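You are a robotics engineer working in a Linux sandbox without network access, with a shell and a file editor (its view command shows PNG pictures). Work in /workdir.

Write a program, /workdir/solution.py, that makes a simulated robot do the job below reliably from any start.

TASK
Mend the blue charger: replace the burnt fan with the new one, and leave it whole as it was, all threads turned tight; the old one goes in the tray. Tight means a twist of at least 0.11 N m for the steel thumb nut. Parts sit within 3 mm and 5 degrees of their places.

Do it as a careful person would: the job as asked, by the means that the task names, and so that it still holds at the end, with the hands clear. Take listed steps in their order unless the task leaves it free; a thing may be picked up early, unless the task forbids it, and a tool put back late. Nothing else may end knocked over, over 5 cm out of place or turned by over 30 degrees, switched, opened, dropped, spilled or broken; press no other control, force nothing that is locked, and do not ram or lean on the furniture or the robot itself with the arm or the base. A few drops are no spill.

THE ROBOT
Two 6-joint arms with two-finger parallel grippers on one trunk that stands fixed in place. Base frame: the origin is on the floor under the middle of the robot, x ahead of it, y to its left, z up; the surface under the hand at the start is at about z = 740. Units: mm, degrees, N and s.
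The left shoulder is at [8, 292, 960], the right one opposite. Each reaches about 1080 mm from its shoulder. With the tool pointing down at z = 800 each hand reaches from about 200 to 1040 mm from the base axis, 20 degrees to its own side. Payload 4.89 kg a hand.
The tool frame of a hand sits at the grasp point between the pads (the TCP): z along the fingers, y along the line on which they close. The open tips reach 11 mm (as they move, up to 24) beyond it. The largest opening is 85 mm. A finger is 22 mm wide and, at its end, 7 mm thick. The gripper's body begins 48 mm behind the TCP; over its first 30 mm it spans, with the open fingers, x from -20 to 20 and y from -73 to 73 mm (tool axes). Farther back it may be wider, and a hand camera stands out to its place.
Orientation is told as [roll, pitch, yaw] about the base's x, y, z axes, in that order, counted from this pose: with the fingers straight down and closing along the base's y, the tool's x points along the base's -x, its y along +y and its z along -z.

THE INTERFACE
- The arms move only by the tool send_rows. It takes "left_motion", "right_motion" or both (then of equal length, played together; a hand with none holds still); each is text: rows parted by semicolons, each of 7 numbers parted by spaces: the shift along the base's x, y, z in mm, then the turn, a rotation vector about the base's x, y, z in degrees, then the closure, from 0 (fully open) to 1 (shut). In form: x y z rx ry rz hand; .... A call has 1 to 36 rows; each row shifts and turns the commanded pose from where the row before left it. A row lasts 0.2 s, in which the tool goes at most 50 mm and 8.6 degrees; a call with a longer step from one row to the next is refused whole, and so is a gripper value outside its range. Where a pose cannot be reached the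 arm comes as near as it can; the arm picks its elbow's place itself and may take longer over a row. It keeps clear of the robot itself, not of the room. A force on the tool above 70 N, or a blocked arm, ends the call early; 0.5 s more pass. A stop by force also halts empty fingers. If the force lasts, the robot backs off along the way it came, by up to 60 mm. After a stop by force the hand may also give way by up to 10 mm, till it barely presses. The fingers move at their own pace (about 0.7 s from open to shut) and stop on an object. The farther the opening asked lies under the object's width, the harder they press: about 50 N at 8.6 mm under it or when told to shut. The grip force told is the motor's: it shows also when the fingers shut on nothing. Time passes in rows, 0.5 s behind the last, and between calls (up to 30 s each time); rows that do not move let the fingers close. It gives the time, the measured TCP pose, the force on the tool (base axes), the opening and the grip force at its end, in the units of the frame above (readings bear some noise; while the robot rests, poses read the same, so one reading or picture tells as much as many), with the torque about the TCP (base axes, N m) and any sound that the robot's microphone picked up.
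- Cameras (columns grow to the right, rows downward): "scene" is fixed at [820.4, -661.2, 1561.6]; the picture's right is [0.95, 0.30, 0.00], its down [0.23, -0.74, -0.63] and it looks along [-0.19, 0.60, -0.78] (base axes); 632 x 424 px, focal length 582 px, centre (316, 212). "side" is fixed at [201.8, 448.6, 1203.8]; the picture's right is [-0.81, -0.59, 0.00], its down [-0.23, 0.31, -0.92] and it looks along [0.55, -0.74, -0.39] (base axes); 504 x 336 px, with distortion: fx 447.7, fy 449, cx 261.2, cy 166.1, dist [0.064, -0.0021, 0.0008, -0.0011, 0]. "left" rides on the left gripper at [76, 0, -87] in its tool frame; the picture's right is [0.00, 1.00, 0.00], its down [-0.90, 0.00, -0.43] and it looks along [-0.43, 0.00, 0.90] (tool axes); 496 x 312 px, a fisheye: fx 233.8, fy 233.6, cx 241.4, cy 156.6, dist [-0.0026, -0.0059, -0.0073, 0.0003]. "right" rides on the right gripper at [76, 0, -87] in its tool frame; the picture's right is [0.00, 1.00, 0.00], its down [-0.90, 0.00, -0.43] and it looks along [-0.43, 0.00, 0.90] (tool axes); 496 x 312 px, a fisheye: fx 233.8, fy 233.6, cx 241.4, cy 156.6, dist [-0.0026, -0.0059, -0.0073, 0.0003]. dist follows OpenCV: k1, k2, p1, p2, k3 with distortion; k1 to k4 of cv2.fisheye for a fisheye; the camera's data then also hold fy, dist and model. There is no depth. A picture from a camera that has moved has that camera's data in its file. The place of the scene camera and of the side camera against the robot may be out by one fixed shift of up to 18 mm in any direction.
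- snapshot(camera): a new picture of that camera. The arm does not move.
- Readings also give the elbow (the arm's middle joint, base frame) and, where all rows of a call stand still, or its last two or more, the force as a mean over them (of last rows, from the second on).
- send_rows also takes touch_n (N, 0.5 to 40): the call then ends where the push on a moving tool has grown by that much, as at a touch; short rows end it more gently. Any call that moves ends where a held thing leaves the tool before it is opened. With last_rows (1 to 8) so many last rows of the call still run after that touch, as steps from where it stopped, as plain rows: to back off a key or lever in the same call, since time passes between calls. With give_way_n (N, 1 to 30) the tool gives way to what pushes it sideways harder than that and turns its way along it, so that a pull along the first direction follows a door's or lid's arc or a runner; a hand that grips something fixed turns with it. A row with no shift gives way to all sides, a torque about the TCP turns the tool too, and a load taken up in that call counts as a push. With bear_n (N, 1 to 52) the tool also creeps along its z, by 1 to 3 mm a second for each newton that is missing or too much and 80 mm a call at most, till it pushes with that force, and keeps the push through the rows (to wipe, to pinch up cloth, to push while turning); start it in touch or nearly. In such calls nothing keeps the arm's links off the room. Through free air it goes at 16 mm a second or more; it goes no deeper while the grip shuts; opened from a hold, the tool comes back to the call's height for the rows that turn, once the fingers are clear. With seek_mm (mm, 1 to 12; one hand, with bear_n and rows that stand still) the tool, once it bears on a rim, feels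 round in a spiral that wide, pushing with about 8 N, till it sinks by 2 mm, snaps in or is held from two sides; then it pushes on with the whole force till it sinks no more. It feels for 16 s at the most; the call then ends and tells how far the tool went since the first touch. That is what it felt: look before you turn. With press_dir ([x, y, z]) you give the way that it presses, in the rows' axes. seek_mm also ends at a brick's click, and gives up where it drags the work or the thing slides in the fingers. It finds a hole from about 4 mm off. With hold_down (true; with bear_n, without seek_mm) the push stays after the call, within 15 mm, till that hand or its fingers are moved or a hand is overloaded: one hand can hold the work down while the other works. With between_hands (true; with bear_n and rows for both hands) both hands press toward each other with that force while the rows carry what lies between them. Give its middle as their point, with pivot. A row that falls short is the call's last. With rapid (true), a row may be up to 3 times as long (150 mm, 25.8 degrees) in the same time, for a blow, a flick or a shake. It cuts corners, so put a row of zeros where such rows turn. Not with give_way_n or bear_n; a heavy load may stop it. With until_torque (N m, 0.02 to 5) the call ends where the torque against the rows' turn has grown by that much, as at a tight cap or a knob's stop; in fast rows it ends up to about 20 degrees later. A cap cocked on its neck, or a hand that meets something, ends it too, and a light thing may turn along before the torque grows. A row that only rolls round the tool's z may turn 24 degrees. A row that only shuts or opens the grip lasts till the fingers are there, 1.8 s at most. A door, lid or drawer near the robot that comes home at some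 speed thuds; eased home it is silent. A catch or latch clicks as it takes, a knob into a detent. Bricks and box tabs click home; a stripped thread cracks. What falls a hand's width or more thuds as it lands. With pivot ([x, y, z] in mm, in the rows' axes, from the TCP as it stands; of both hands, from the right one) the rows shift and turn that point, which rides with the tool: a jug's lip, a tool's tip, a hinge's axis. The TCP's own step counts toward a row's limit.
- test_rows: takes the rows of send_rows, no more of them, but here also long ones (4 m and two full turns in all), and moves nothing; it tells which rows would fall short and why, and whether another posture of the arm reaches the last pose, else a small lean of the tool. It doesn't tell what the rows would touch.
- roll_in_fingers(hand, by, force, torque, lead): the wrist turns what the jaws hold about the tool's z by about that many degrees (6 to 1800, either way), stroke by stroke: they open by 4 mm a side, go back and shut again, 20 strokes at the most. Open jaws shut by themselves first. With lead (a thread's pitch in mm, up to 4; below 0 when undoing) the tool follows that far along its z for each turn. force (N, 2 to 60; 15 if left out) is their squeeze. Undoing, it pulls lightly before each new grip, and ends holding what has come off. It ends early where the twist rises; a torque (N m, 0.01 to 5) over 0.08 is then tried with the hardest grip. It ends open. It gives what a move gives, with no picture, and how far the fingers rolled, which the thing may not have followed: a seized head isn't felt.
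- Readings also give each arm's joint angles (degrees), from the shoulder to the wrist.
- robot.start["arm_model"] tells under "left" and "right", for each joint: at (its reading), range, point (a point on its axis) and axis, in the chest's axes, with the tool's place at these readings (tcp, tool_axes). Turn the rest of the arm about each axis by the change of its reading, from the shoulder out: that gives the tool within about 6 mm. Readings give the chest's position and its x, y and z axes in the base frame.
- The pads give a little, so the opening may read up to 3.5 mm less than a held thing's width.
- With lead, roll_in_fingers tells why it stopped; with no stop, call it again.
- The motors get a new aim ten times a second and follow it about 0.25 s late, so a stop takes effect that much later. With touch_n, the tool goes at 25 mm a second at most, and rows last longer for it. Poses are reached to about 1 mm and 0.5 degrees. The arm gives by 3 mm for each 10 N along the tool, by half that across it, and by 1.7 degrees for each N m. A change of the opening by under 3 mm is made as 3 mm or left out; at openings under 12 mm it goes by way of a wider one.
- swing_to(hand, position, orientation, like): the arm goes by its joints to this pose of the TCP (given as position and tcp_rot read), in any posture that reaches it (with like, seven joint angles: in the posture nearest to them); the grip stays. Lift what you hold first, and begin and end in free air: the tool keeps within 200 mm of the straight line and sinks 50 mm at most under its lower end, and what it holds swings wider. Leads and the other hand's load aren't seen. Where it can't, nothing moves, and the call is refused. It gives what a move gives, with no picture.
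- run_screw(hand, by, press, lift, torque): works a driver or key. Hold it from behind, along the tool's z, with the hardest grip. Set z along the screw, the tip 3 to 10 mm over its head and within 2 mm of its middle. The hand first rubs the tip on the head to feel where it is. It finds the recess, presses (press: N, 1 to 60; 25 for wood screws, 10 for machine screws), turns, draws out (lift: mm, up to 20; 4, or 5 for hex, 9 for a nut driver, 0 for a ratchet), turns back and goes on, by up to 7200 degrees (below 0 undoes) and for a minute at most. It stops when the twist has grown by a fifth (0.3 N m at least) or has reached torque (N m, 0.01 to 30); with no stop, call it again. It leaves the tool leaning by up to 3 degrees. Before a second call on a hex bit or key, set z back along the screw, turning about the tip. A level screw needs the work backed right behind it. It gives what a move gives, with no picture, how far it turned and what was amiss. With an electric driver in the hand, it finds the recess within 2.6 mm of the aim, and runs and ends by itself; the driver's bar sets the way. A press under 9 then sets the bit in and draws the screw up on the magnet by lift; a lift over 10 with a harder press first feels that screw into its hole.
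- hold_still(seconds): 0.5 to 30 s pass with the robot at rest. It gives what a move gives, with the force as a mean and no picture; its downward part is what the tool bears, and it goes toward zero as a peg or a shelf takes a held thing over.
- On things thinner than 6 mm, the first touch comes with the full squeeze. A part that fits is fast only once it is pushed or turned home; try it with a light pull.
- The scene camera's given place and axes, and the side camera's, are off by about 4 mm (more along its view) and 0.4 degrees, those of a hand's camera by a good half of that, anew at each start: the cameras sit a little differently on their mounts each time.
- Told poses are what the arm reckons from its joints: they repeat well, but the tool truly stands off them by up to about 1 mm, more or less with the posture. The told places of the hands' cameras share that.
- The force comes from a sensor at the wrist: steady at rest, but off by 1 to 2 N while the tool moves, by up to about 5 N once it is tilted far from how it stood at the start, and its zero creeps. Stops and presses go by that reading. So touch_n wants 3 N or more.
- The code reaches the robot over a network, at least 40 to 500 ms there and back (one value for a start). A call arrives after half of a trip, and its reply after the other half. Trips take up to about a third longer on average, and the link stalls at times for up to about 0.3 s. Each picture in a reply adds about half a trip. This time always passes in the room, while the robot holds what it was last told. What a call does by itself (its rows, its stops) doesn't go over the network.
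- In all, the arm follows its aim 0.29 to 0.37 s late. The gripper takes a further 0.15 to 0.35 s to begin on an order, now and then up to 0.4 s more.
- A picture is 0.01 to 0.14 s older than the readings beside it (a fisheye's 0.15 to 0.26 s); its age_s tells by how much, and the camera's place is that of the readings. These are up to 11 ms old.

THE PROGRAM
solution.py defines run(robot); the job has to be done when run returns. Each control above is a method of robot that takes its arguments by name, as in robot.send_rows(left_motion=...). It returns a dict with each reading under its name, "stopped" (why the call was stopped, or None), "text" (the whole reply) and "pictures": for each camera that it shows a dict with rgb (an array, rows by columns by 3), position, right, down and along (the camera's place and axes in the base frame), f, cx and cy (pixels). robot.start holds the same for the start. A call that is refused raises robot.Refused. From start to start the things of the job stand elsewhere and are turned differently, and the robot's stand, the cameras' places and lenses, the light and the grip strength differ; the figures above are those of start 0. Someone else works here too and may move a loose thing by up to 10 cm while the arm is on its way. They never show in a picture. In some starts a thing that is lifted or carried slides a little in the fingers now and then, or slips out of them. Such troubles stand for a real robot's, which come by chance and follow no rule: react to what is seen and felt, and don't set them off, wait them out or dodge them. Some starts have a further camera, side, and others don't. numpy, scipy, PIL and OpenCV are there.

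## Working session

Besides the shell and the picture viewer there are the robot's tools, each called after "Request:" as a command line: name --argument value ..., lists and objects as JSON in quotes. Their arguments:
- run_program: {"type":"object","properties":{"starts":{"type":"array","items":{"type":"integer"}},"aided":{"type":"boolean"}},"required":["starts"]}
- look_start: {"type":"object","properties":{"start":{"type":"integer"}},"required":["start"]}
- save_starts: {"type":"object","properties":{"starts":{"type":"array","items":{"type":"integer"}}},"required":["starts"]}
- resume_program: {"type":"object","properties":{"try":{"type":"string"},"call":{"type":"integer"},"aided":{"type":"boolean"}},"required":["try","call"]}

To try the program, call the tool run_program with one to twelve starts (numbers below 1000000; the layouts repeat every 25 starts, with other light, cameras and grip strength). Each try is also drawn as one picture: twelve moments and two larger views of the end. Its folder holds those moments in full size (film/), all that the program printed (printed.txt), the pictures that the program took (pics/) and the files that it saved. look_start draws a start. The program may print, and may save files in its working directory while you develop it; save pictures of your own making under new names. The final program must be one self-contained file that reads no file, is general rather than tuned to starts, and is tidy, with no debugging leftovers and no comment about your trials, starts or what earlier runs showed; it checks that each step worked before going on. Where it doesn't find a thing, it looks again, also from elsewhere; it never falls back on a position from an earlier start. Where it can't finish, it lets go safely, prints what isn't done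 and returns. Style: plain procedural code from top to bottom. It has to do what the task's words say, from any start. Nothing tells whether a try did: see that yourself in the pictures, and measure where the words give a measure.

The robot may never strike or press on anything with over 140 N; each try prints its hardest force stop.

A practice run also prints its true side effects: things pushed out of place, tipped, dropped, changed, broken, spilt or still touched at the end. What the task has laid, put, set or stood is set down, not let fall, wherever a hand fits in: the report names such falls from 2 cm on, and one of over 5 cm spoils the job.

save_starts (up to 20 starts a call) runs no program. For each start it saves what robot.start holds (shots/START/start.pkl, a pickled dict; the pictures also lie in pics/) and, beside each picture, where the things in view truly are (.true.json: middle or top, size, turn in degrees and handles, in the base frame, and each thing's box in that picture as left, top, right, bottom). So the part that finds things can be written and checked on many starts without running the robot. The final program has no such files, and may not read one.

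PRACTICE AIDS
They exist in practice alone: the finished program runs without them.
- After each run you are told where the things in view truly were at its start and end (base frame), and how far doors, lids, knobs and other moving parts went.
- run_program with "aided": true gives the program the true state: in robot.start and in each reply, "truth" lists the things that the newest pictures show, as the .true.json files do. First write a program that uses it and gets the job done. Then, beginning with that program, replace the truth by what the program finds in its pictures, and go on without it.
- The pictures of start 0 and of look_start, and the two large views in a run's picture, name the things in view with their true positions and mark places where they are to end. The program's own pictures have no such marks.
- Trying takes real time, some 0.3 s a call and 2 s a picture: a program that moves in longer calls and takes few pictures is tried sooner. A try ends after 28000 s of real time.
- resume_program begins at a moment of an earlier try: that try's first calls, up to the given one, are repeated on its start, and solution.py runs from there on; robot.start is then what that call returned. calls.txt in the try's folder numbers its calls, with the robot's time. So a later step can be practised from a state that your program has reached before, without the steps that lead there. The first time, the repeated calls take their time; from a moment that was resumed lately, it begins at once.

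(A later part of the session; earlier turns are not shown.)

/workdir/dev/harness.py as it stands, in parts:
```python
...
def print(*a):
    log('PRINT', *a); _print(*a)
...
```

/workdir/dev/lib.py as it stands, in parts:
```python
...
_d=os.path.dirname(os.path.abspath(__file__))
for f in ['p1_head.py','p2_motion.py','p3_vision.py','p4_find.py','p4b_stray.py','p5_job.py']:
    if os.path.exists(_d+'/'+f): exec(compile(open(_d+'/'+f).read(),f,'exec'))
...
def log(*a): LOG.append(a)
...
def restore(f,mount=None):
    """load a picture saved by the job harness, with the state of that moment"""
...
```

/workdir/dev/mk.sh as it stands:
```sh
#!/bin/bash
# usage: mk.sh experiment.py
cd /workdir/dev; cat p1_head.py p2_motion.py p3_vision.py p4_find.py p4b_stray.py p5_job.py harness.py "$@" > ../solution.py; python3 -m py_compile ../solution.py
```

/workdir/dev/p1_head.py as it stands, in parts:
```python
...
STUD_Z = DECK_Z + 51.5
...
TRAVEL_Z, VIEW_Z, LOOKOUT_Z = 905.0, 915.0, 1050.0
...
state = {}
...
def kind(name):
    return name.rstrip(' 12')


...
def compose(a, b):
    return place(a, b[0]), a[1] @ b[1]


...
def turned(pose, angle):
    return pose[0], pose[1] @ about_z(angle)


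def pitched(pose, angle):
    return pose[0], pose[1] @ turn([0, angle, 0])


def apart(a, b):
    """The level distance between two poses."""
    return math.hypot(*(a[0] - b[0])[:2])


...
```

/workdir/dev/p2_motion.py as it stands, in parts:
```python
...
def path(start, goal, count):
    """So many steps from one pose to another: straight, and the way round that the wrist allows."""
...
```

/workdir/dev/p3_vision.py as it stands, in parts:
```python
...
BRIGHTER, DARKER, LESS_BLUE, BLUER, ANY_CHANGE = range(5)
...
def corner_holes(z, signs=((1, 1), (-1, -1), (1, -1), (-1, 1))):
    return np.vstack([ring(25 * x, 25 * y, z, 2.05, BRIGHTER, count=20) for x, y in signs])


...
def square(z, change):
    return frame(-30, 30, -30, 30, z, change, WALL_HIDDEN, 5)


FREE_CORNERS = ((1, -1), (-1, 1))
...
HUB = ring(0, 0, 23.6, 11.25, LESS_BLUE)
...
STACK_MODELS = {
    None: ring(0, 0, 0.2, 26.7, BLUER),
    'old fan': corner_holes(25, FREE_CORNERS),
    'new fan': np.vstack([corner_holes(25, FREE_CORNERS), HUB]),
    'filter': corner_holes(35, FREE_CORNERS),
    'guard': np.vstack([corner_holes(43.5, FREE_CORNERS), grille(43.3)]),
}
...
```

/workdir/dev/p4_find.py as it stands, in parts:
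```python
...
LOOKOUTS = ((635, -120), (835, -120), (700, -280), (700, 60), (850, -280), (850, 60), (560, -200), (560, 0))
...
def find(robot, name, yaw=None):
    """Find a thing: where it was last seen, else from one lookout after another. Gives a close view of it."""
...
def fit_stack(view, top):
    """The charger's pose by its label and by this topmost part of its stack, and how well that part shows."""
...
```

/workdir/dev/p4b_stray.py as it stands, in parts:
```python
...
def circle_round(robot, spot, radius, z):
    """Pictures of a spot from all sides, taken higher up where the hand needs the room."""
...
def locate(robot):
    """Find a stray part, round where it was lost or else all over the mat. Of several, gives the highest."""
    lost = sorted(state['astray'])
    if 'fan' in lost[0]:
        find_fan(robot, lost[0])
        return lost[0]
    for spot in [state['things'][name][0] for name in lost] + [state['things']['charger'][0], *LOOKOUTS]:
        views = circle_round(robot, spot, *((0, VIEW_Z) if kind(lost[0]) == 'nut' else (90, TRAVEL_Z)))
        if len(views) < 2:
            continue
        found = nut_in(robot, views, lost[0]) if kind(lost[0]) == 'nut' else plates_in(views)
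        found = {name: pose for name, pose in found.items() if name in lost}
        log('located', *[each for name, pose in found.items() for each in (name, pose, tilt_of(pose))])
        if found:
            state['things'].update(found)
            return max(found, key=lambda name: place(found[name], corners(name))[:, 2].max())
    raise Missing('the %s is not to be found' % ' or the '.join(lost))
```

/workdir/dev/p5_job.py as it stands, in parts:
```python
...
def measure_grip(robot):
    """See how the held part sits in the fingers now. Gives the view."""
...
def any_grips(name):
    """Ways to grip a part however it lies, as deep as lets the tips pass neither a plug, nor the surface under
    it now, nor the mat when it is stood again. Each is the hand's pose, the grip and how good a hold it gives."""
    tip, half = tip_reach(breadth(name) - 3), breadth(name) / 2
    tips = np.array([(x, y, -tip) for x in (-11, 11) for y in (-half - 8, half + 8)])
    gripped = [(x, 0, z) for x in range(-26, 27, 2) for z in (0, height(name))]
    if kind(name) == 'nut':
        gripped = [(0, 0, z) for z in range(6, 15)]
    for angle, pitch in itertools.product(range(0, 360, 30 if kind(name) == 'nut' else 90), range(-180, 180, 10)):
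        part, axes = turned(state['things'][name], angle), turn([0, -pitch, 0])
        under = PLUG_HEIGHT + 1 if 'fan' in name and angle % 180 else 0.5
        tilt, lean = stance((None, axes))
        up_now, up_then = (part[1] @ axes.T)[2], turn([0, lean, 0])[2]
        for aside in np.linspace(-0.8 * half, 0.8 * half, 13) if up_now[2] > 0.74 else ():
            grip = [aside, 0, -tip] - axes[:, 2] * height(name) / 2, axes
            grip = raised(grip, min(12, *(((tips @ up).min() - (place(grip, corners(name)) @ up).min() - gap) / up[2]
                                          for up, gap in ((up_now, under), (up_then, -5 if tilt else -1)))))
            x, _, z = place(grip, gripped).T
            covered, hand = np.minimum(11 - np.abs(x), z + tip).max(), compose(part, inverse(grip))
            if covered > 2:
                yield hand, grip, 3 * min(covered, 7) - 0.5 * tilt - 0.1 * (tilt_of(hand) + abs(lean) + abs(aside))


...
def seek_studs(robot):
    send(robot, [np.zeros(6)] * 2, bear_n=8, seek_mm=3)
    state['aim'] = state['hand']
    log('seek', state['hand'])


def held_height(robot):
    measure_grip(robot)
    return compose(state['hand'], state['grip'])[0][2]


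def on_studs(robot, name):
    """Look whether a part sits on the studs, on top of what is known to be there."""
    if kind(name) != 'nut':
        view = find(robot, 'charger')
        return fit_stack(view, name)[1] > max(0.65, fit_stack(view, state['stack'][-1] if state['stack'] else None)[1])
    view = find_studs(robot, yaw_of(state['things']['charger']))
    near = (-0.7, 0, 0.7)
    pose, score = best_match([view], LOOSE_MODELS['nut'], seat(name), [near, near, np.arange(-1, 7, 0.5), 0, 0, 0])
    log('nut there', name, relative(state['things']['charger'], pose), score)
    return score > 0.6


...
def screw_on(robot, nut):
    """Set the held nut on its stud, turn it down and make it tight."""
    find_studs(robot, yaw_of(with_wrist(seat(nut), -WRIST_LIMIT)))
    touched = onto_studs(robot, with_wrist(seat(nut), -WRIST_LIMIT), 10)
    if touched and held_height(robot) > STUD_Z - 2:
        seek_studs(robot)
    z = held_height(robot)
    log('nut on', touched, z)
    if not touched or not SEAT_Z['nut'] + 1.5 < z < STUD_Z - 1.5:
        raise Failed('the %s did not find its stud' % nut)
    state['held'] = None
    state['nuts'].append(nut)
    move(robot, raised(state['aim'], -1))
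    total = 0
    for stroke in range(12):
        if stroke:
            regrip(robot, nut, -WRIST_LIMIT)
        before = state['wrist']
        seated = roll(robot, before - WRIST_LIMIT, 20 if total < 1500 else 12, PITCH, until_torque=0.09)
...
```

Request:
resume_program --try "034_start307" --call 180

```text
start 307: the program ran to its end; ended at 1018 s after 336 calls; force stops 0; side effects: none; picture: runs/035_start307/film.png
truly, at the start (base frame, mm): blue charger middle [592.0, -107.0, 795.0], turned -97.0 degrees; new fan middle [741.0, -91.0, 754.0], turned 103.0 degrees; white dust filter middle [592.0, -107.0, 828.0], turned -97.0 degrees; grey finger guard middle [592.0, -107.0, 837.0], turned -97.0 degrees; steel thumb nut middle [570.0, -79.0, 848.0], turned -97.0 degrees; steel thumb nut middle [614.0, -134.0, 848.0], turned -97.0 degrees; burnt fan middle [592.0, -111.0, 810.0], turned -97.0 degrees; tray top [659.0, 90.0, 746.0], turned -90.0 degrees; silver finned converter middle [644.0, 211.0, 752.0], turned 3.0 degrees; brown return box right front ear middle [556.0, 300.0, 741.0], turned to -0.0 degrees (shut 90.0, open 0.0); brown return box right side middle [626.0, 300.0, 741.0], turned to 0.0 degrees (shut 90.0, open 0.0); tray middle [659.0, 90.0, 754.0], turned -90.0 degrees; brown return box right back ear middle [693.0, 300.0, 741.0], turned to 0.0 degrees (shut 90.0, open 0.0); brown return box wall top middle [535.0, 400.0, 741.0], turned to -0.0 degrees (shut 90.0, open 0.0); brown return box inner wall middle [513.0, 400.0, 741.0], turned to 0.0 degrees (shut 90.0, open 0.0); brown return box front wall middle [557.0, 400.0, 741.0], turned to -0.0 degrees (shut 90.0, open 0.0)
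truly, at the end (base frame, mm): blue charger middle [593.0, -107.0, 795.0], turned -97.0 degrees; new fan middle [592.0, -111.0, 810.0], turned -97.0 degrees; white dust filter middle [593.0, -106.0, 828.0], turned -97.0 degrees; grey finger guard middle [593.0, -106.0, 837.0], turned -97.0 degrees; steel thumb nut middle [571.0, -79.0, 848.0], turned 147.0 degrees; steel thumb nut middle [614.0, -135.0, 848.0], turned -45.0 degrees; burnt fan middle [659.0, 91.0, 758.0], turned -90.0 degrees; tray top [659.0, 90.0, 746.0], turned -90.0 degrees; tray middle [659.0, 90.0, 754.0], turned -90.0 degrees; silver finned converter middle [644.0, 211.0, 752.0], turned 3.0 degrees; fan leaflet middle [916.0, -93.0, 874.0], turned -95.0 degrees; brown return box inner wall middle [513.0, 400.0, 741.0], turned to 0.0 degrees (shut 90.0, open 0.0); brown return box left front ear middle [556.0, 501.0, 741.0], turned to -0.0 degrees (shut 90.0, open 0.0); brown return box wall top middle [535.0, 400.0, 741.0], turned to -0.0 degrees (shut 90.0, open 0.0); brown return box front wall middle [557.0, 400.0, 741.0], turned to -0.0 degrees (shut 90.0, open 0.0); brown return box right side middle [626.0, 300.0, 741.0], turned to 0.0 degrees (shut 90.0, open 0.0)
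truly, parts that move: brown return box right front ear turns from 90 (shut) to 0 (open) degrees: -0 at the start, -0 to -0 on the way, -0 at the end; brown return box right side turns from 90 (shut) to 0 (open) degrees: 0 at the start, 0 to 0 on the way, 0 at the end; brown return box right back ear turns from 90 (shut) to 0 (open) degrees: 0 at the start, 0 to 0 on the way, 0 at the end; brown return box wall top turns from 90 (shut) to 0 (open) degrees: -0 at the start, -0 to -0 on the way, -0 at the end; brown return box inner wall turns from 90 (shut) to 0 (open) degrees: 0 at the start, 0 to 0 on the way, 0 at the end; brown return box front wall turns from 90 (shut) to 0 (open) degrees: -0 at the start, -0 to -0 on the way, -0 at the end; brown return box left front ear turns from 90 (shut) to 0 (open) degrees: -0 at the start, -0 to -0 on the way, -0 at the end; brown return box left side turns from 90 (shut) to 0 (open) degrees: 0 at the start, 0 to 0 on the way, 0 at the end
Mishap: there is no room to grip the new fan.
Mishap: the nut 2 did not find its stud.
Done
```

Request:
resume_program --try "019_start201" --call 131

```text
start 201: the program ran to its end; ended at 907 s after 392 calls; force stops 0; side effects: none; picture: runs/036_start201/film.png
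truly, at the start (base frame, mm): blue charger middle [657.0, -105.0, 795.0], turned -97.0 degrees; new fan middle [596.0, -268.0, 754.0], turned 53.0 degrees; white dust filter middle [657.0, -105.0, 828.0], turned -97.0 degrees; grey finger guard middle [657.0, -105.0, 837.0], turned -97.0 degrees; steel thumb nut middle [636.0, -77.0, 848.0], turned -97.0 degrees; steel thumb nut middle [679.0, -133.0, 848.0], turned -97.0 degrees; burnt fan middle [657.0, -109.0, 810.0], turned -97.0 degrees; tray top [659.0, 90.0, 746.0], turned -90.0 degrees; silver finned converter middle [644.0, 211.0, 752.0], turned 3.0 degrees; tray middle [659.0, 90.0, 754.0], turned -90.0 degrees; brown return box right front ear middle [556.0, 300.0, 741.0], turned to -0.0 degrees (shut 90.0, open 0.0); brown return box right side middle [626.0, 300.0, 741.0], turned to 0.0 degrees (shut 90.0, open 0.0); brown return box right back ear middle [693.0, 300.0, 741.0], turned to 0.0 degrees (shut 90.0, open 0.0); brown return box wall top middle [535.0, 400.0, 741.0], turned to -0.0 degrees (shut 90.0, open 0.0); brown return box front wall middle [557.0, 400.0, 741.0], turned to -0.0 degrees (shut 90.0, open 0.0); brown return box inner wall middle [513.0, 400.0, 741.0], turned to 0.0 degrees (shut 90.0, open 0.0)
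truly, at the end (base frame, mm): blue charger middle [657.0, -105.0, 795.0], turned -97.0 degrees; new fan middle [656.0, -109.0, 810.0], turned -97.0 degrees; white dust filter middle [657.0, -104.0, 828.0], turned -97.0 degrees; grey finger guard middle [657.0, -104.0, 837.0], turned -7.0 degrees; steel thumb nut middle [636.0, -77.0, 848.0], turned -7.0 degrees; steel thumb nut middle [679.0, -133.0, 848.0], turned -7.0 degrees; burnt fan middle [659.0, 91.0, 758.0], turned -90.0 degrees; tray top [659.0, 90.0, 746.0], turned -90.0 degrees; tray middle [659.0, 90.0, 754.0], turned -90.0 degrees; silver finned converter middle [644.0, 211.0, 752.0], turned 3.0 degrees; brown return box inner wall middle [513.0, 400.0, 741.0], turned to 0.0 degrees (shut 90.0, open 0.0); brown return box left front ear middle [556.0, 501.0, 741.0], turned to -0.0 degrees (shut 90.0, open 0.0); brown return box wall top middle [535.0, 400.0, 741.0], turned to -0.0 degrees (shut 90.0, open 0.0); brown return box front wall middle [557.0, 400.0, 741.0], turned to -0.0 degrees (shut 90.0, open 0.0); brown return box right side middle [626.0, 300.0, 741.0], turned to 0.0 degrees (shut 90.0, open 0.0); brown return box right back ear middle [693.0, 300.0, 741.0], turned to 0.0 degrees (shut 90.0, open 0.0)
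truly, parts that move: brown return box right front ear turns from 90 (shut) to 0 (open) degrees: -0 at the start, -0 to -0 on the way, -0 at the end; brown return box right side turns from 90 (shut) to 0 (open) degrees: 0 at the start, 0 to 0 on the way, 0 at the end; brown return box right back ear turns from 90 (shut) to 0 (open) degrees: 0 at the start, 0 to 0 on the way, 0 at the end; brown return box wall top turns from 90 (shut) to 0 (open) degrees: -0 at the start, -0 to -0 on the way, -0 at the end; brown return box front wall turns from 90 (shut) to 0 (open) degrees: -0 at the start, -0 to -0 on the way, -0 at the end; brown return box inner wall turns from 90 (shut) to 0 (open) degrees: 0 at the start, 0 to 0 on the way, 0 at the end; brown return box left front ear turns from 90 (shut) to 0 (open) degrees: -0 at the start, -0 to -0 on the way, -0 at the end; brown return box left side turns from 90 (shut) to 0 (open) degrees: 0 at the start, 0 to 0 on the way, 0 at the end
Mishap: the guard has moved.
Done
```

Request:
resume_program --try "019_start214" --call 144

```text
start 214: the program ran to its end; ended at 1718 s after 880 calls; force stops 0; side effects: none; picture: runs/037_start214/film.png
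truly, at the start (base frame, mm): blue charger middle [680.0, -178.0, 795.0], turned -108.0 degrees; new fan middle [664.0, -337.0, 754.0], turned -68.0 degrees; white dust filter middle [680.0, -178.0, 828.0], turned -108.0 degrees; grey finger guard middle [680.0, -178.0, 837.0], turned -108.0 degrees; steel thumb nut middle [663.0, -147.0, 848.0], turned -108.0 degrees; steel thumb nut middle [696.0, -209.0, 848.0], turned -108.0 degrees; burnt fan middle [678.0, -182.0, 810.0], turned -108.0 degrees; tray top [709.0, 40.0, 746.0], turned -90.0 degrees; tray middle [709.0, 40.0, 754.0], turned -90.0 degrees; silver finned converter middle [694.0, 161.0, 752.0], turned 3.0 degrees; brown return box right front ear middle [607.0, 250.0, 741.0], turned to -0.0 degrees (shut 90.0, open 0.0); brown return box right side middle [676.0, 250.0, 741.0], turned to 0.0 degrees (shut 90.0, open 0.0); brown return box right back ear middle [743.0, 250.0, 741.0], turned to 0.0 degrees (shut 90.0, open 0.0); brown return box inner wall middle [563.0, 350.0, 741.0], turned to 0.0 degrees (shut 90.0, open 0.0); brown return box wall top middle [585.0, 350.0, 741.0], turned to -0.0 degrees (shut 90.0, open 0.0); brown return box front wall middle [607.0, 350.0, 741.0], turned to -0.0 degrees (shut 90.0, open 0.0)
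truly, at the end (base frame, mm): blue charger middle [680.0, -178.0, 795.0], turned -108.0 degrees; new fan middle [678.0, -182.0, 810.0], turned -108.0 degrees; white dust filter middle [680.0, -178.0, 828.0], turned 72.0 degrees; grey finger guard middle [680.0, -178.0, 837.0], turned -108.0 degrees; steel thumb nut middle [663.0, -146.0, 848.0], turned -7.0 degrees; steel thumb nut middle [696.0, -209.0, 848.0], turned -16.0 degrees; burnt fan middle [710.0, 41.0, 758.0], turned -90.0 degrees; tray top [709.0, 40.0, 746.0], turned -90.0 degrees; tray middle [709.0, 40.0, 754.0], turned -90.0 degrees; silver finned converter middle [694.0, 161.0, 752.0], turned 3.0 degrees; fan leaflet middle [949.0, -121.0, 874.0], turned -98.0 degrees; brown return box right side middle [676.0, 250.0, 741.0], turned to 0.0 degrees (shut 90.0, open 0.0); brown return box right back ear middle [743.0, 250.0, 741.0], turned to 0.0 degrees (shut 90.0, open 0.0); brown return box left front ear middle [606.0, 451.0, 741.0], turned to -0.0 degrees (shut 90.0, open 0.0); brown return box right front ear middle [607.0, 250.0, 741.0], turned to -0.0 degrees (shut 90.0, open 0.0); brown return box inner wall middle [563.0, 350.0, 741.0], turned to 0.0 degrees (shut 90.0, open 0.0)
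truly, parts that move: brown return box right front ear turns from 90 (shut) to 0 (open) degrees: -0 at the start, -0 to -0 on the way, -0 at the end; brown return box right side turns from 90 (shut) to 0 (open) degrees: 0 at the start, 0 to 0 on the way, 0 at the end; brown return box right back ear turns from 90 (shut) to 0 (open) degrees: 0 at the start, 0 to 0 on the way, 0 at the end; brown return box inner wall turns from 90 (shut) to 0 (open) degrees: 0 at the start, 0 to 0 on the way, 0 at the end; brown return box wall top turns from 90 (shut) to 0 (open) degrees: -0 at the start, -0 to -0 on the way, -0 at the end; brown return box front wall turns from 90 (shut) to 0 (open) degrees: -0 at the start, -0 to -0 on the way, -0 at the end; brown return box left front ear turns from 90 (shut) to 0 (open) degrees: -0 at the start, -0 to -0 on the way, -0 at the end; brown return box left side turns from 90 (shut) to 0 (open) degrees: 0 at the start, 0 to 0 on the way, 0 at the end
Mishap: the filter slipped out of the fingers.
Mishap: the new fan slipped out of the fingers.
Mishap: the guard does not sit on the studs.
Mishap: the guard slipped out of the fingers.
Done
```

```bash
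cd /workdir/runs; grep -v ' measure ' 035_start307/log.txt | grep -vE 'stroke|pull|stack' | cut -c1-150 | head -52; echo; grep -vE ' measure |stroke|pull' 036_start201/log.txt | cut -c1-190 | grep -E 'NEXT|Mishap|locat|fetch|park|down|!!' | head -36
```

```text
 395s c-1 p0 NEXT new fan None set()
 396s c1 p1 search new fan (692.5 -132.5 742.0 | 0.0) 0.72
 399s c3 p2 plug [0.01 0.34 0.03 0.03]
 399s c3 p2 PRINT Mishap: there is no room to grip the new fan.
 403s c6 p2 NEXT new fan None {'new fan'}
 410s c13 p4 plug [0.35 0.16 0.01 0.02]
 419s c17 p5 plug [0.28 0.12 0.02 0.03]
 430s c21 p6 plug [0.35 0.1  0.01 0.02]
 430s c21 p6 fetch new fan (715.1 -126.5 774.5 | 14.0) 20.00 (-11.7 0.0 -38.9 | 0.0) (0, 20.0) 15.40 25.64
 458s c35 p6 NEXT new fan new fan {'new fan'}
 458s c35 p6 park new fan (660.0 -270.0 742.0 | -48.4) 20.00 28.53
 473s c39 p6 down new fan True (659.5 -271.9 741.8 | -44.8) 741.45
 477s c41 p6 NEXT new fan None {'new fan'}
 485s c48 p8 plug [0.01 0.39 0.03 0.01]
 485s c48 p8 NEXT new fan None set()
 487s c50 p9 plug [0.39 0.03 0.01 0.02]
 507s c61 p10 NEXT new fan new fan set()
 515s c66 p12 grip new fan (0.7 -0.2 -21.4 | 0.0) 0.00 1.00 1.00
 526s c73 p12 tips True 2.00
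 535s c77 p13 home new fan True 0.15 0.00 1.00
 539s c81 p14 NEXT cover None set()
 562s c94 p15 NEXT cover cover set()
 568s c99 p17 grip cover (-0.2 -0.1 -18.4 | 0.0) 0.00 0.99 1.00
 568s c99 p17 walls 0.54 -0.11
 573s c101 p17 tips False 7.40
 577s c104 p18 home cover True 0.56 0.00 0.97
 584s c108 p19 NEXT nut 1 None set()
 597s c116 p20 NEXT nut 1 nut 1 set()
 606s c121 p22 grip nut 1 (0.6 0.0 -24.4 | -0.0) 0.00 0.99 0.65
 614s c126 p22 tips True 2.30
 614s c127 p23 grip nut 1 (0.6 0.1 -25.3 | -0.0) 0.00 1.00 0.80
 614s c128 p24 grip nut 1 (0.6 0.0 -25.2 | -0.0) 0.00 1.00 0.75
 614s c128 p24 nut on True 846.07
 730s c176 p24 tighten True 63.60
 736s c180 p24 firm True 1.30
 741s c183 p24 NEXT nut 2 None set()
 755s c192 p25 NEXT nut 2 nut 2 set()
 763s c197 p27 grip nut 2 (0.2 0.1 -24.3 | 0.0) 0.00 1.00 0.65
 772s c203 p27 tips True 2.80
 772s c204 p28 grip nut 2 (0.2 0.2 -24.1 | -0.0) 0.00 1.00 0.65
 772s c205 p29 grip nut 2 (0.2 -0.1 -22.5 | -0.0) 0.00 1.00 0.85
 772s c205 p29 nut on True 848.75
 772s c205 p29 PRINT Mishap: the nut 2 did not find its stud.
 776s c207 p29 NEXT nut 2 nut 2 {'nut 2'}
 776s c207 p29 park nut 2 (720.0 -20.0 742.0 | 171.3) 0.00 30.56
 790s c211 p29 down nut 2 True (719.4 -19.6 744.7 | 171.5) 744.75
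 794s c213 p29 NEXT nut 2 None {'nut 2'}
 802s c216 p30 nut there nut 2 (25.7 24.3 42.0 | 0.0) 0.33
 827s c235 p38 nut search (717.5 -20.0 742.0 | 0.0) 0.73
 851s c254 p46 nut stances (718.5 -20.0 742.0 | 0.0) 0.77 (718.5 -20.0 742.0 | 0.0) 0.62 (717.5 -20.0 742.0 | 0.0) 0.32
 851s c254 p46 located nut 2 (718.5 -20.0 742.0 | 0.0) 0.00
 851s c254 p46 NEXT nut 2 None set()

 278s c-1 p0 NEXT filter None {'filter', 'guard'}
 308s c30 p11 located guard (690.9 -136.3 822.8 | 95.7) 54.98
 308s c30 p11 fetch guard (691.8 -147.0 855.3 | 17.2) 37.06 (18.6 0.0 -28.6 | 0.0) (0, -20.0) 12.36 16.84
 329s c39 p11 NEXT guard guard {'guard'}
 329s c39 p11 park guard (780.0 -210.0 742.0 | 96.0) -20.00 46.64
 344s c43 p11 down guard True (779.6 -210.4 741.7 | 95.7) 741.65
 347s c45 p11 NEXT guard None {'guard'}
 371s c67 p20 located guard (779.8 -209.9 742.4 | -175.6) 0.88
 371s c67 p20 NEXT filter None set()
 396s c83 p22 NEXT filter filter set()
 396s c83 p22 park filter (800.0 -30.0 742.0 | -131.4) 0.00 30.59
 410s c89 p24 down filter True (800.9 -29.9 742.2 | -131.2) 742.02
 413s c91 p24 NEXT old fan None set()
 435s c107 p26 NEXT old fan old fan set()
 449s c115 p29 down old fan True (659.6 95.4 746.2 | -89.7) 746.03
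 455s c121 p31 NEXT new fan None set()
 476s c132 p33 NEXT new fan new fan set()
 501s c147 p37 NEXT filter None set()
 520s c160 p38 NEXT filter filter set()
 540s c178 p42 NEXT guard None set()
 546s c182 p43 PRINT Mishap: the guard has moved.
 554s c185 p43 NEXT guard None {'guard'}
 580s c207 p52 located guard (754.8 -259.2 742.1 | -177.1) 1.53
 580s c207 p52 NEXT guard None set()
 596s c216 p53 NEXT guard guard set()
 618s c233 p57 NEXT nut 1 None set()
 634s c243 p58 NEXT nut 1 nut 1 set()
 656s c257 p61 !! None stopped in row 2 (right hand): it sank and bears again, or is held from two sides; the commanded pose is now the measured one [636.0, -76.9, 870.1] [0.2, 2.2, 0.9] 15.
 762s c308 p62 NEXT nut 2 None set()
 776s c316 p63 NEXT nut 2 nut 2 set()
 895s c381 p67 NEXT None None set()
```

```bash
cd /workdir/runs; grep -vE ' measure |stroke|pull' 037_start214/log.txt | cut -c1-190 | grep -E 'Mishap|locat|fetch|park|down|!!|grip|home|tips|search|lookout|stack guard' | head -70
```

```text
 324s c11 p3 stack guard (679.7 -177.3 798.0 | -107.7) 0.04
 349s c30 p11 located
 374s c49 p19 located guard (596.2 -65.1 750.7 | -93.7) 178.74
 374s c49 p19 fetch guard (590.2 -64.9 764.7 | -4.2) 31.00 (-2.0 0.0 -15.1 | 180.0) (90, 60.0) -37.89 25.58
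 401s c63 p19 park guard (770.0 -290.0 742.0 | 89.8) 60.00 6.37
 417s c67 p19 down guard True (770.2 -290.4 771.7 | -90.1) 741.73
 426s c72 p20 stack guard (679.6 -177.3 798.0 | -107.7) 0.04
 451s c91 p28 located
 475s c110 p36 located
 498s c129 p44 located
 520s c147 p52 located
 544s c166 p60 located guard (770.3 -289.8 772.2 | 0.4) 90.00
 544s c166 p60 fetch guard (769.7 -281.3 808.0 | -89.9) 20.02 (-4.2 0.0 -36.6 | 0.0) (0, 62.0) 12.00 16.29
 574s c180 p60 park guard (550.0 -300.0 742.0 | -91.6) 62.00 25.61
 590s c184 p60 down guard True (550.3 -299.2 746.7 | -91.5) 742.47
 598s c189 p61 stack guard (679.6 -177.2 798.0 | -108.0) 0.04
 624s c208 p69 located guard (550.2 -298.4 742.3 | 90.1) 0.08
 650s c224 p71 park filter (580.0 30.0 742.0 | -40.3) 0.00 29.80
 654s c226 p72 grip filter (-1.2 -0.1 -21.7 | -0.1) 0.00 1.00 1.00
 661s c228 p72 !! None stopped in row 22 (right hand): the held thing left the tool; the commanded pose is now the measured one [579.2, 29.8, 798.5] [-0.2, 0.7, 0.6] 48.60
 661s c228 p72 PRINT Mishap: the filter slipped out of the fingers.
 696s c253 p81 located filter (576.4 38.0 742.0 | 135.0) 1.55
 727s c273 p85 grip old fan (-0.2 0.1 -26.6 | -0.0) 0.00 1.00 1.00
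 738s c277 p86 grip old fan (-0.3 0.3 -26.8 | -0.1) 0.00 1.00 1.00
 738s c277 p86 down old fan True (709.7 45.3 745.9 | -90.1) 745.75
 770s c295 p91 !! None stopped in row 5 (right hand): the held thing left the tool; the commanded pose is now the measured one [662.3, -333.0, 905.1] [-0.1, 0.6, 0.7] 42.70
 770s c295 p91 PRINT Mishap: the new fan slipped out of the fingers.
 809s c324 p98 grip new fan (1.1 0.1 -28.6 | -0.0) 0.00 1.00 1.00
 815s c327 p98 tips False 7.10
 822s c330 p99 home new fan True 0.36 0.00 1.00
 855s c352 p103 grip filter (0.3 -0.0 -18.7 | 0.0) 0.00 1.00 1.00
 865s c359 p103 tips True 1.80
 871s c363 p104 home filter True -0.04 0.00 1.00
 905s c385 p108 grip guard (0.1 0.1 -18.8 | 0.1) 0.00 1.00 1.00
 916s c392 p108 tips False 7.20
 920s c395 p109 home guard True 0.86 0.00 0.97
 925s c399 p110 stack guard (680.2 -177.6 798.0 | -107.3) 0.95
 925s c399 p110 PRINT Mishap: the guard does not sit on the studs.
 932s c405 p111 stack guard (680.3 -177.5 798.0 | -107.2) 0.95
 956s c424 p119 located
 978s c443 p127 located guard (681.2 -176.7 833.6 | -17.2) 3.68
 978s c443 p127 fetch guard (681.8 -177.7 852.4 | 72.6) 3.68 (0.0 0.0 -18.9 | 0.0) (0, 0.0) 20.63 6.98
1002s c457 p127 park guard (810.0 -60.0 742.0 | 6.4) 0.00 23.57
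1017s c461 p127 down guard True (810.7 -60.5 745.2 | 6.5) 745.02
1023s c466 p128 stack guard (679.8 -177.3 798.0 | -107.5) 0.01
1049s c485 p136 located guard (810.5 -60.1 742.6 | 96.5) 1.11
1070s c494 p137 !! None stopped in row 9 (right hand): the held thing left the tool; the commanded pose is now the measured one [729.7, -88.9, 908.9] [0.3, 0.3, 0.5] 7.70
1070s c494 p137 PRINT Mishap: the guard slipped out of the fingers.
1076s c500 p138 stack guard (678.7 -177.0 798.0 | -108.5) 0.06
1101s c519 p146 located
1124s c538 p154 located
1147s c557 p162 located
1172s c576 p170 located
1194s c594 p178 located
1218s c613 p186 located guard (712.4 -50.6 750.9 | 85.6) 179.93
1218s c613 p186 fetch guard (712.9 -44.7 765.3 | -94.4) 29.94 (-2.0 0.0 -15.4 | 180.0) (90, 60.0) -37.89 0.59
1245s c625 p186 park guard (740.0 -330.0 742.0 | 86.4) 60.00 29.85
1261s c629 p186 down guard True (740.3 -329.9 771.9 | 176.3) 741.87
1269s c634 p187 stack guard (680.0 -177.5 798.0 | -107.4) 0.01
1294s c653 p195 located guard (740.5 -330.0 772.8 | -3.8) 90.00
1294s c653 p195 fetch guard (741.2 -319.1 791.7 | -93.8) 20.00 (3.8 0.0 -21.5 | 0.0) (0, 62.0) 12.80 14.44
1318s c662 p195 park guard (590.0 -330.0 742.0 | -94.7) 62.00 73.33
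1334s c666 p195 down guard True (589.9 -330.1 747.0 | -94.7) 742.80
1342s c671 p196 stack guard (679.9 -177.6 798.0 | -107.6) 0.01
1368s c690 p204 located guard (590.4 -329.1 742.3 | 85.4) 0.34
1395s c706 p207 grip guard (-0.8 0.1 -20.8 | -0.1) 0.00 1.00 1.00
1400s c708 p207 tips False 6.90
1403s c711 p208 home guard True 0.97 0.00 0.97
1409s c715 p209 stack guard (680.3 -177.3 798.0 | -107.2) 0.96
1435s c730 p211 stack guard (680.2 -177.6 798.0 | -107.2) 0.98
```

```bash
cd /workdir/dev; python3 - <<'E'
def rep(f,a,b):
    s=open(f).read(); assert s.count(a)==1,(f,a,s.count(a)); open(f,'w').write(s.replace(a,b))
rep('p5_job.py',"""def held_height(robot):
    measure_grip(robot)
    return compose(state['hand'], state['grip'])[0][2]
""",'''def held_height(robot):
    """The height of the held nut's underside. In the fingers it can only have slid down."""
    before = state['grip'][0][2]
    measure_grip(robot)
    return state['hand'][0][2] + min(before, state['grip'][0][2])
''')
rep('p5_job.py',"""    if touched and held_height(robot) > STUD_Z - 2:
        seek_studs(robot)
    z = held_height(robot)
""","""    z = held_height(robot)
    if touched and z > STUD_Z - 2:
        seek_studs(robot)
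        z = held_height(robot)
""")
rep('p5_job.py',"""        view = find(robot, 'charger')
        return fit_stack(view, name)[1] > max(0.65, fit_stack(view, state['stack'][-1] if state['stack'] else None)[1])
""","""        return fit_stack(find(robot, 'charger'), name)[1] > 0.7
""")
rep('p5_job.py',"yield hand, grip, 3 * min","yield hand, turned(grip, -angle), 3 * min")
rep('p3_vision.py',"""    'old fan': corner_holes(25, FREE_CORNERS),
    'new fan': np.vstack([corner_holes(25, FREE_CORNERS), HUB]),
    'filter': corner_holes(35, FREE_CORNERS),
""","""    'old fan': np.vstack([corner_holes(25, FREE_CORNERS), square(25, BLUER)[::3]]),
    'new fan': np.vstack([corner_holes(25, FREE_CORNERS), HUB]),
    'filter': np.vstack([corner_holes(35, FREE_CORNERS), square(35, DARKER)[::3]]),
""")
rep('p4b_stray.py',"""    for spot in [state['things'][name][0] for name in lost] + [state['things']['charger'][0], *LOOKOUTS]:
        views = circle_round(robot, spot, *((0, VIEW_Z) if kind(lost[0]) == 'nut' else (90, TRAVEL_Z)))
""","""    last_seen = state['things'][lost[0]][0]
    spots = [(last_seen, 0), (last_seen, 60), (state['things']['charger'][0], 0)]
    for spot, wider in spots + [(spot, wider) for wider in (0, 60) for spot in LOOKOUTS]:
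        views = circle_round(robot, spot, *((wider, VIEW_Z) if kind(lost[0]) == 'nut' else (90 + wider, TRAVEL_Z)))
""")
rep('p4b_stray.py',"""        found = {name: pose for name, pose in found.items() if name in lost}
""","""        found = {name: nearest_quarter(pose, state['things'][name]) for name, pose in found.items() if name in lost}
""")
rep('p1_head.py',"""def pitched(pose, angle):""",'''def nearest_quarter(pose, other):
    """A pose after so many quarter turns that it is most like another."""
    return max((turned(pose, angle) for angle in (0, 90, 180, 270)), key=lambda each: np.sum(each[1] * other[1]))


def pitched(pose, angle):''')
E
cat > t49.py <<'E'
from lib import *
import collections
R=collections.defaultdict(list); D=collections.defaultdict(list)
old={'old fan':corner_holes(25,FREE_CORNERS),'filter':corner_holes(35,FREE_CORNERS)}
for d in sorted(glob.glob('/workdir/runs/0[13][34679]_start*')):
    if not os.path.exists(d+'/log.txt'): continue
    for l in open(d+'/log.txt'):
        w=l.split()
        if 'stack' not in w[:4] or float(w[-1])<0.93: continue
        n=int([x for x in w[:3] if x[0]=='p'][0][1:]); top=l.split(' stack ')[1].split(' (')[0]
        v=restore(glob.glob(d+'/%03d_*'%n)[0]); state['astray']=set()
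        if state['nuts'] or (top=='filter' and 'guard' in state['stack']): continue
        true=state['stack'][-1] if state['stack'] else None
        if str(true)!=top: continue
        for name in (None,'old fan','new fan','filter','guard'):
            p,s=fit_stack(v,name); R[true,name].append(s)
            if name==true and name in old:
                keep=STACK_MODELS[name]; STACK_MODELS[name]=old[name]; q,_=fit_stack(v,name); STACK_MODELS[name]=keep; D[name].append(apart(p,q))
for k,v in R.items(): print(k,len(v),'%.2f %.2f %.2f'%(min(v),np.median(v),max(v)))
for k,v in D.items(): print(k,np.percentile(v,[50,90,100]))
E
python3 t49.py
```

```text
('guard', None) 84 -0.05 0.03 0.24
('guard', 'old fan') 84 -0.10 0.09 0.50
('guard', 'new fan') 84 -0.16 -0.00 0.30
('guard', 'filter') 84 0.08 0.40 0.74
('guard', 'guard') 84 0.93 0.97 0.99
('filter', None) 79 -0.00 0.01 0.22
('filter', 'old fan') 79 -0.01 0.46 0.77
('filter', 'new fan') 79 -0.10 0.23 0.43
('filter', 'filter') 79 0.14 1.00 1.00
('filter', 'guard') 79 -0.03 0.05 0.95
('old fan', None) 40 -0.20 0.15 0.33
('old fan', 'old fan') 40 0.96 1.00 1.00
('old fan', 'new fan') 40 -0.26 0.05 0.11
('old fan', 'filter') 40 -0.18 0.41 0.74
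('old fan', 'guard') 40 -0.11 -0.04 0.15
(None, None) 40 0.98 0.99 1.00
(None, 'old fan') 40 -0.01 0.04 0.11
(None, 'new fan') 40 -0.02 0.01 0.06
(None, 'filter') 40 -0.05 0.01 0.10
(None, 'guard') 40 -0.07 0.16 0.25
('new fan', None) 62 0.18 0.35 0.47
('new fan', 'old fan') 62 0.27 0.95 0.99
('new fan', 'new fan') 62 0.07 1.00 1.00
('new fan', 'filter') 62 -0.16 0.22 0.42
('new fan', 'guard') 62 -0.08 -0.00 0.15
filter [0.08 0.23 3.04]
old fan [0.05 0.14 0.22]
```

```bash
cd /workdir/dev; sed -i "s/fit_stack(find(robot, 'charger'), name)\[1\] > 0.7/fit_stack(find(robot, 'charger'), name)[1] > 0.8/" p5_job.py; ./mk.sh
```

```text
(no output)
```

Request:
run_program --starts '[316,317,318,319,320,321,322,323,324,325,328,331]'

```text
start 316: the program ran to its end; ended at 892 s after 389 calls; force stops 0; side effects: none; picture: runs/038_start316/film.png
truly, at the start (base frame, mm): blue charger middle [625.0, -71.0, 795.0], turned -89.0 degrees; new fan middle [868.0, -68.0, 754.0], turned -153.0 degrees; white dust filter middle [625.0, -71.0, 828.0], turned -89.0 degrees; grey finger guard middle [625.0, -71.0, 837.0], turned -89.0 degrees; steel thumb nut middle [600.0, -46.0, 848.0], turned -89.0 degrees; steel thumb nut middle [651.0, -95.0, 848.0], turned -89.0 degrees; burnt fan middle [625.0, -75.0, 810.0], turned -89.0 degrees; tray top [710.0, 140.0, 746.0], turned -90.0 degrees; silver finned converter middle [694.0, 260.0, 752.0], turned 3.0 degrees; tray middle [710.0, 140.0, 754.0], turned -90.0 degrees; brown return box right front ear middle [607.0, 350.0, 741.0], turned to -0.0 degrees (shut 90.0, open 0.0); brown return box right side middle [676.0, 349.0, 741.0], turned to 0.0 degrees (shut 90.0, open 0.0); brown return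 box right back ear middle [743.0, 350.0, 741.0], turned to 0.0 degrees (shut 90.0, open 0.0); brown return box inner wall middle [563.0, 450.0, 741.0], turned to 0.0 degrees (shut 90.0, open 0.0); brown return box wall top middle [585.0, 450.0, 741.0], turned to -0.0 degrees (shut 90.0, open 0.0); brown return box front wall middle [608.0, 450.0, 741.0], turned to -0.0 degrees (shut 90.0, open 0.0)
truly, at the end (base frame, mm): blue charger middle [625.0, -71.0, 795.0], turned -89.0 degrees; new fan middle [626.0, -75.0, 810.0], turned -89.0 degrees; white dust filter middle [626.0, -71.0, 828.0], turned -89.0 degrees; grey finger guard middle [626.0, -71.0, 837.0], turned -89.0 degrees; steel thumb nut middle [600.0, -46.0, 848.0], turned 3.0 degrees; steel thumb nut middle [651.0, -95.0, 848.0], turned -167.0 degrees; burnt fan middle [710.0, 140.0, 758.0], turned -90.0 degrees; tray top [710.0, 140.0, 746.0], turned -90.0 degrees; tray middle [710.0, 140.0, 754.0], turned -90.0 degrees; silver finned converter middle [694.0, 260.0, 752.0], turned 3.0 degrees; brown return box inner wall middle [563.0, 450.0, 741.0], turned to 0.0 degrees (shut 90.0, open 0.0); brown return box right side middle [676.0, 349.0, 741.0], turned to 0.0 degrees (shut 90.0, open 0.0); brown return box right back ear middle [743.0, 350.0, 741.0], turned to 0.0 degrees (shut 90.0, open 0.0); brown return box wall top middle [585.0, 450.0, 741.0], turned to -0.0 degrees (shut 90.0, open 0.0); brown return box front wall middle [608.0, 450.0, 741.0], turned to -0.0 degrees (shut 90.0, open 0.0); brown return box right front ear middle [607.0, 350.0, 741.0], turned to -0.0 degrees (shut 90.0, open 0.0)
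truly, parts that move: brown return box right front ear turns from 90 (shut) to 0 (open) degrees: -0 at the start, -0 to -0 on the way, -0 at the end; brown return box right side turns from 90 (shut) to 0 (open) degrees: 0 at the start, 0 to 0 on the way, 0 at the end; brown return box right back ear turns from 90 (shut) to 0 (open) degrees: 0 at the start, 0 to 0 on the way, 0 at the end; brown return box inner wall turns from 90 (shut) to 0 (open) degrees: 0 at the start, 0 to 0 on the way, 0 at the end; brown return box wall top turns from 90 (shut) to 0 (open) degrees: -0 at the start, -0 to -0 on the way, -0 at the end; brown return box front wall turns from 90 (shut) to 0 (open) degrees: -0 at the start, -0 to -0 on the way, -0 at the end; brown return box left front ear turns from 90 (shut) to 0 (open) degrees: -0 at the start, -0 to -0 on the way, -0 at the end; brown return box left side turns from 90 (shut) to 0 (open) degrees: 0 at the start, 0 to 0 on the way, 0 at the end
Done: the new fan is in, both nuts are tight and the burnt fan is in the tray.

start 317: the program ran to its end; ended at 718 s after 372 calls; force stops 0; side effects: none; picture: runs/038_start317/film.png
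truly, at the start (base frame, mm): blue charger middle [878.0, -198.0, 795.0], turned -76.0 degrees; new fan middle [612.0, -269.0, 754.0], turned -110.0 degrees; white dust filter middle [878.0, -198.0, 828.0], turned -76.0 degrees; grey finger guard middle [878.0, -198.0, 837.0], turned -76.0 degrees; steel thumb nut middle [848.0, -180.0, 848.0], turned -76.0 degrees; steel thumb nut middle [909.0, -216.0, 848.0], turned -76.0 degrees; burnt fan middle [879.0, -203.0, 810.0], turned -76.0 degrees; tray top [691.0, -123.0, 746.0], turned 29.0 degrees; silver finned converter middle [744.0, 161.0, 752.0], turned 3.0 degrees; brown return box right front ear middle [657.0, 250.0, 741.0], turned to -0.0 degrees (shut 90.0, open 0.0); brown return box right side middle [726.0, 250.0, 741.0], turned to 0.0 degrees (shut 90.0, open 0.0); tray middle [691.0, -123.0, 754.0], turned 29.0 degrees; brown return box inner wall middle [613.0, 350.0, 741.0], turned to 0.0 degrees (shut 90.0, open 0.0); brown return box wall top middle [635.0, 350.0, 741.0], turned to -0.0 degrees (shut 90.0, open 0.0); brown return box front wall middle [657.0, 350.0, 741.0], turned to -0.0 degrees (shut 90.0, open 0.0); brown return box right back ear middle [793.0, 250.0, 741.0], turned to 0.0 degrees (shut 90.0, open 0.0)
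truly, at the end (base frame, mm): blue charger middle [878.0, -199.0, 795.0], turned -76.0 degrees; new fan middle [879.0, -203.0, 810.0], turned -76.0 degrees; white dust filter middle [878.0, -199.0, 828.0], turned -76.0 degrees; grey finger guard middle [878.0, -199.0, 837.0], turned -76.0 degrees; steel thumb nut middle [848.0, -180.0, 848.0], turned 20.0 degrees; steel thumb nut middle [908.0, -217.0, 848.0], turned -175.0 degrees; burnt fan middle [691.0, -123.0, 758.0], turned -151.0 degrees; tray top [691.0, -123.0, 746.0], turned 29.0 degrees; tray middle [691.0, -123.0, 754.0], turned 29.0 degrees; brown return box inner wall middle [613.0, 350.0, 741.0], turned to 0.0 degrees (shut 90.0, open 0.0); brown return box left front ear middle [656.0, 451.0, 741.0], turned to -0.0 degrees (shut 90.0, open 0.0); brown return box wall top middle [635.0, 350.0, 741.0], turned to -0.0 degrees (shut 90.0, open 0.0); fan leaflet middle [1092.0, -113.0, 874.0], turned -97.0 degrees; silver finned converter middle [744.0, 161.0, 752.0], turned 3.0 degrees; brown return box front wall middle [657.0, 350.0, 741.0], turned to -0.0 degrees (shut 90.0, open 0.0); brown return box left side middle [726.0, 451.0, 741.0], turned to 0.0 degrees (shut 90.0, open 0.0)
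truly, parts that move: brown return box right front ear turns from 90 (shut) to 0 (open) degrees: -0 at the start, -0 to -0 on the way, -0 at the end; brown return box right side turns from 90 (shut) to 0 (open) degrees: 0 at the start, 0 to 0 on the way, 0 at the end; brown return box inner wall turns from 90 (shut) to 0 (open) degrees: 0 at the start, 0 to 0 on the way, 0 at the end; brown return box wall top turns from 90 (shut) to 0 (open) degrees: -0 at the start, -0 to -0 on the way, -0 at the end; brown return box front wall turns from 90 (shut) to 0 (open) degrees: -0 at the start, -0 to -0 on the way, -0 at the end; brown return box right back ear turns from 90 (shut) to 0 (open) degrees: 0 at the start, 0 to 0 on the way, 0 at the end; brown return box left front ear turns from 90 (shut) to 0 (open) degrees: -0 at the start, -0 to -0 on the way, -0 at the end; brown return box left side turns from 90 (shut) to 0 (open) degrees: 0 at the start, 0 to 0 on the way, 0 at the end
Done: the new fan is in, both nuts are tight and the burnt fan is in the tray.

start 318: the program ran to its end; ended at 973 s after 516 calls; force stops 0; side effects: none; picture: runs/038_start318/film.png
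truly, at the start (base frame, mm): blue charger middle [779.0, -194.0, 795.0], turned -62.0 degrees; new fan middle [834.0, -376.0, 754.0], turned -148.0 degrees; white dust filter middle [779.0, -194.0, 828.0], turned -62.0 degrees; grey finger guard middle [779.0, -194.0, 837.0], turned -62.0 degrees; steel thumb nut middle [745.0, -184.0, 848.0], turned -62.0 degrees; steel thumb nut middle [813.0, -204.0, 848.0], turned -62.0 degrees; burnt fan middle [781.0, -198.0, 810.0], turned -62.0 degrees; tray top [810.0, -10.0, 746.0], turned -90.0 degrees; brown return box right front ear middle [707.0, 200.0, 741.0], turned to -0.0 degrees (shut 90.0, open 0.0); brown return box inner wall middle [663.0, 300.0, 741.0], turned to 0.0 degrees (shut 90.0, open 0.0); brown return box wall top middle [685.0, 300.0, 741.0], turned to -0.0 degrees (shut 90.0, open 0.0); brown return box front wall middle [708.0, 300.0, 741.0], turned to -0.0 degrees (shut 90.0, open 0.0); brown return box right side middle [776.0, 199.0, 741.0], turned to 0.0 degrees (shut 90.0, open 0.0); silver finned converter middle [794.0, 110.0, 752.0], turned 3.0 degrees
truly, at the end (base frame, mm): blue charger middle [779.0, -193.0, 795.0], turned -62.0 degrees; new fan middle [781.0, -197.0, 810.0], turned -62.0 degrees; white dust filter middle [779.0, -193.0, 828.0], turned -62.0 degrees; grey finger guard middle [779.0, -193.0, 837.0], turned -62.0 degrees; steel thumb nut middle [745.0, -183.0, 848.0], turned 74.0 degrees; steel thumb nut middle [813.0, -203.0, 848.0], turned -139.0 degrees; burnt fan middle [810.0, -9.0, 758.0], turned -90.0 degrees; tray top [810.0, -10.0, 746.0], turned -90.0 degrees; tray middle [810.0, -10.0, 754.0], turned -90.0 degrees; silver finned converter middle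 [794.0, 110.0, 752.0], turned 3.0 degrees; fan leaflet middle [1048.0, -169.0, 874.0], turned -101.0 degrees; brown return box right side middle [776.0, 199.0, 741.0], turned to 0.0 degrees (shut 90.0, open 0.0); brown return box right back ear middle [843.0, 200.0, 741.0], turned to 0.0 degrees (shut 90.0, open 0.0); brown return box right front ear middle [707.0, 200.0, 741.0], turned to -0.0 degrees (shut 90.0, open 0.0); brown return box right lid wing middle [909.0, 210.0, 741.0], turned to 0.0 degrees (shut 90.0, open 0.0); brown return box left front ear middle [707.0, 400.0, 741.0], turned to -0.0 degrees (shut 90.0, open 0.0)
truly, parts that move: brown return box right front ear turns from 90 (shut) to 0 (open) degrees: -0 at the start, -0 to -0 on the way, -0 at the end; brown return box inner wall turns from 90 (shut) to 0 (open) degrees: 0 at the start, 0 to 0 on the way, 0 at the end; brown return box wall top turns from 90 (shut) to 0 (open) degrees: -0 at the start, -0 to -0 on the way, -0 at the end; brown return box front wall turns from 90 (shut) to 0 (open) degrees: -0 at the start, -0 to -0 on the way, -0 at the end; brown return box right side turns from 90 (shut) to 0 (open) degrees: 0 at the start, 0 to 0 on the way, 0 at the end; brown return box left front ear turns from 90 (shut) to 0 (open) degrees: -0 at the start, -0 to -0 on the way, -0 at the end; brown return box right back ear turns from 90 (shut) to 0 (open) degrees: 0 at the start, 0 to 0 on the way, 0 at the end; brown return box right lid wing turns from 90 (shut) to 0 (open) degrees: 0 at the start, 0 to 0 on the way, 0 at the end
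Mishap: the fingers met something beside the cover.
Done: the new fan is in, both nuts are tight and the burnt fan is in the tray.

start 319: the program ran to its end; ended at 1940 s after 1023 calls; force stops 0; side effects: none; picture: runs/038_start319/film.png
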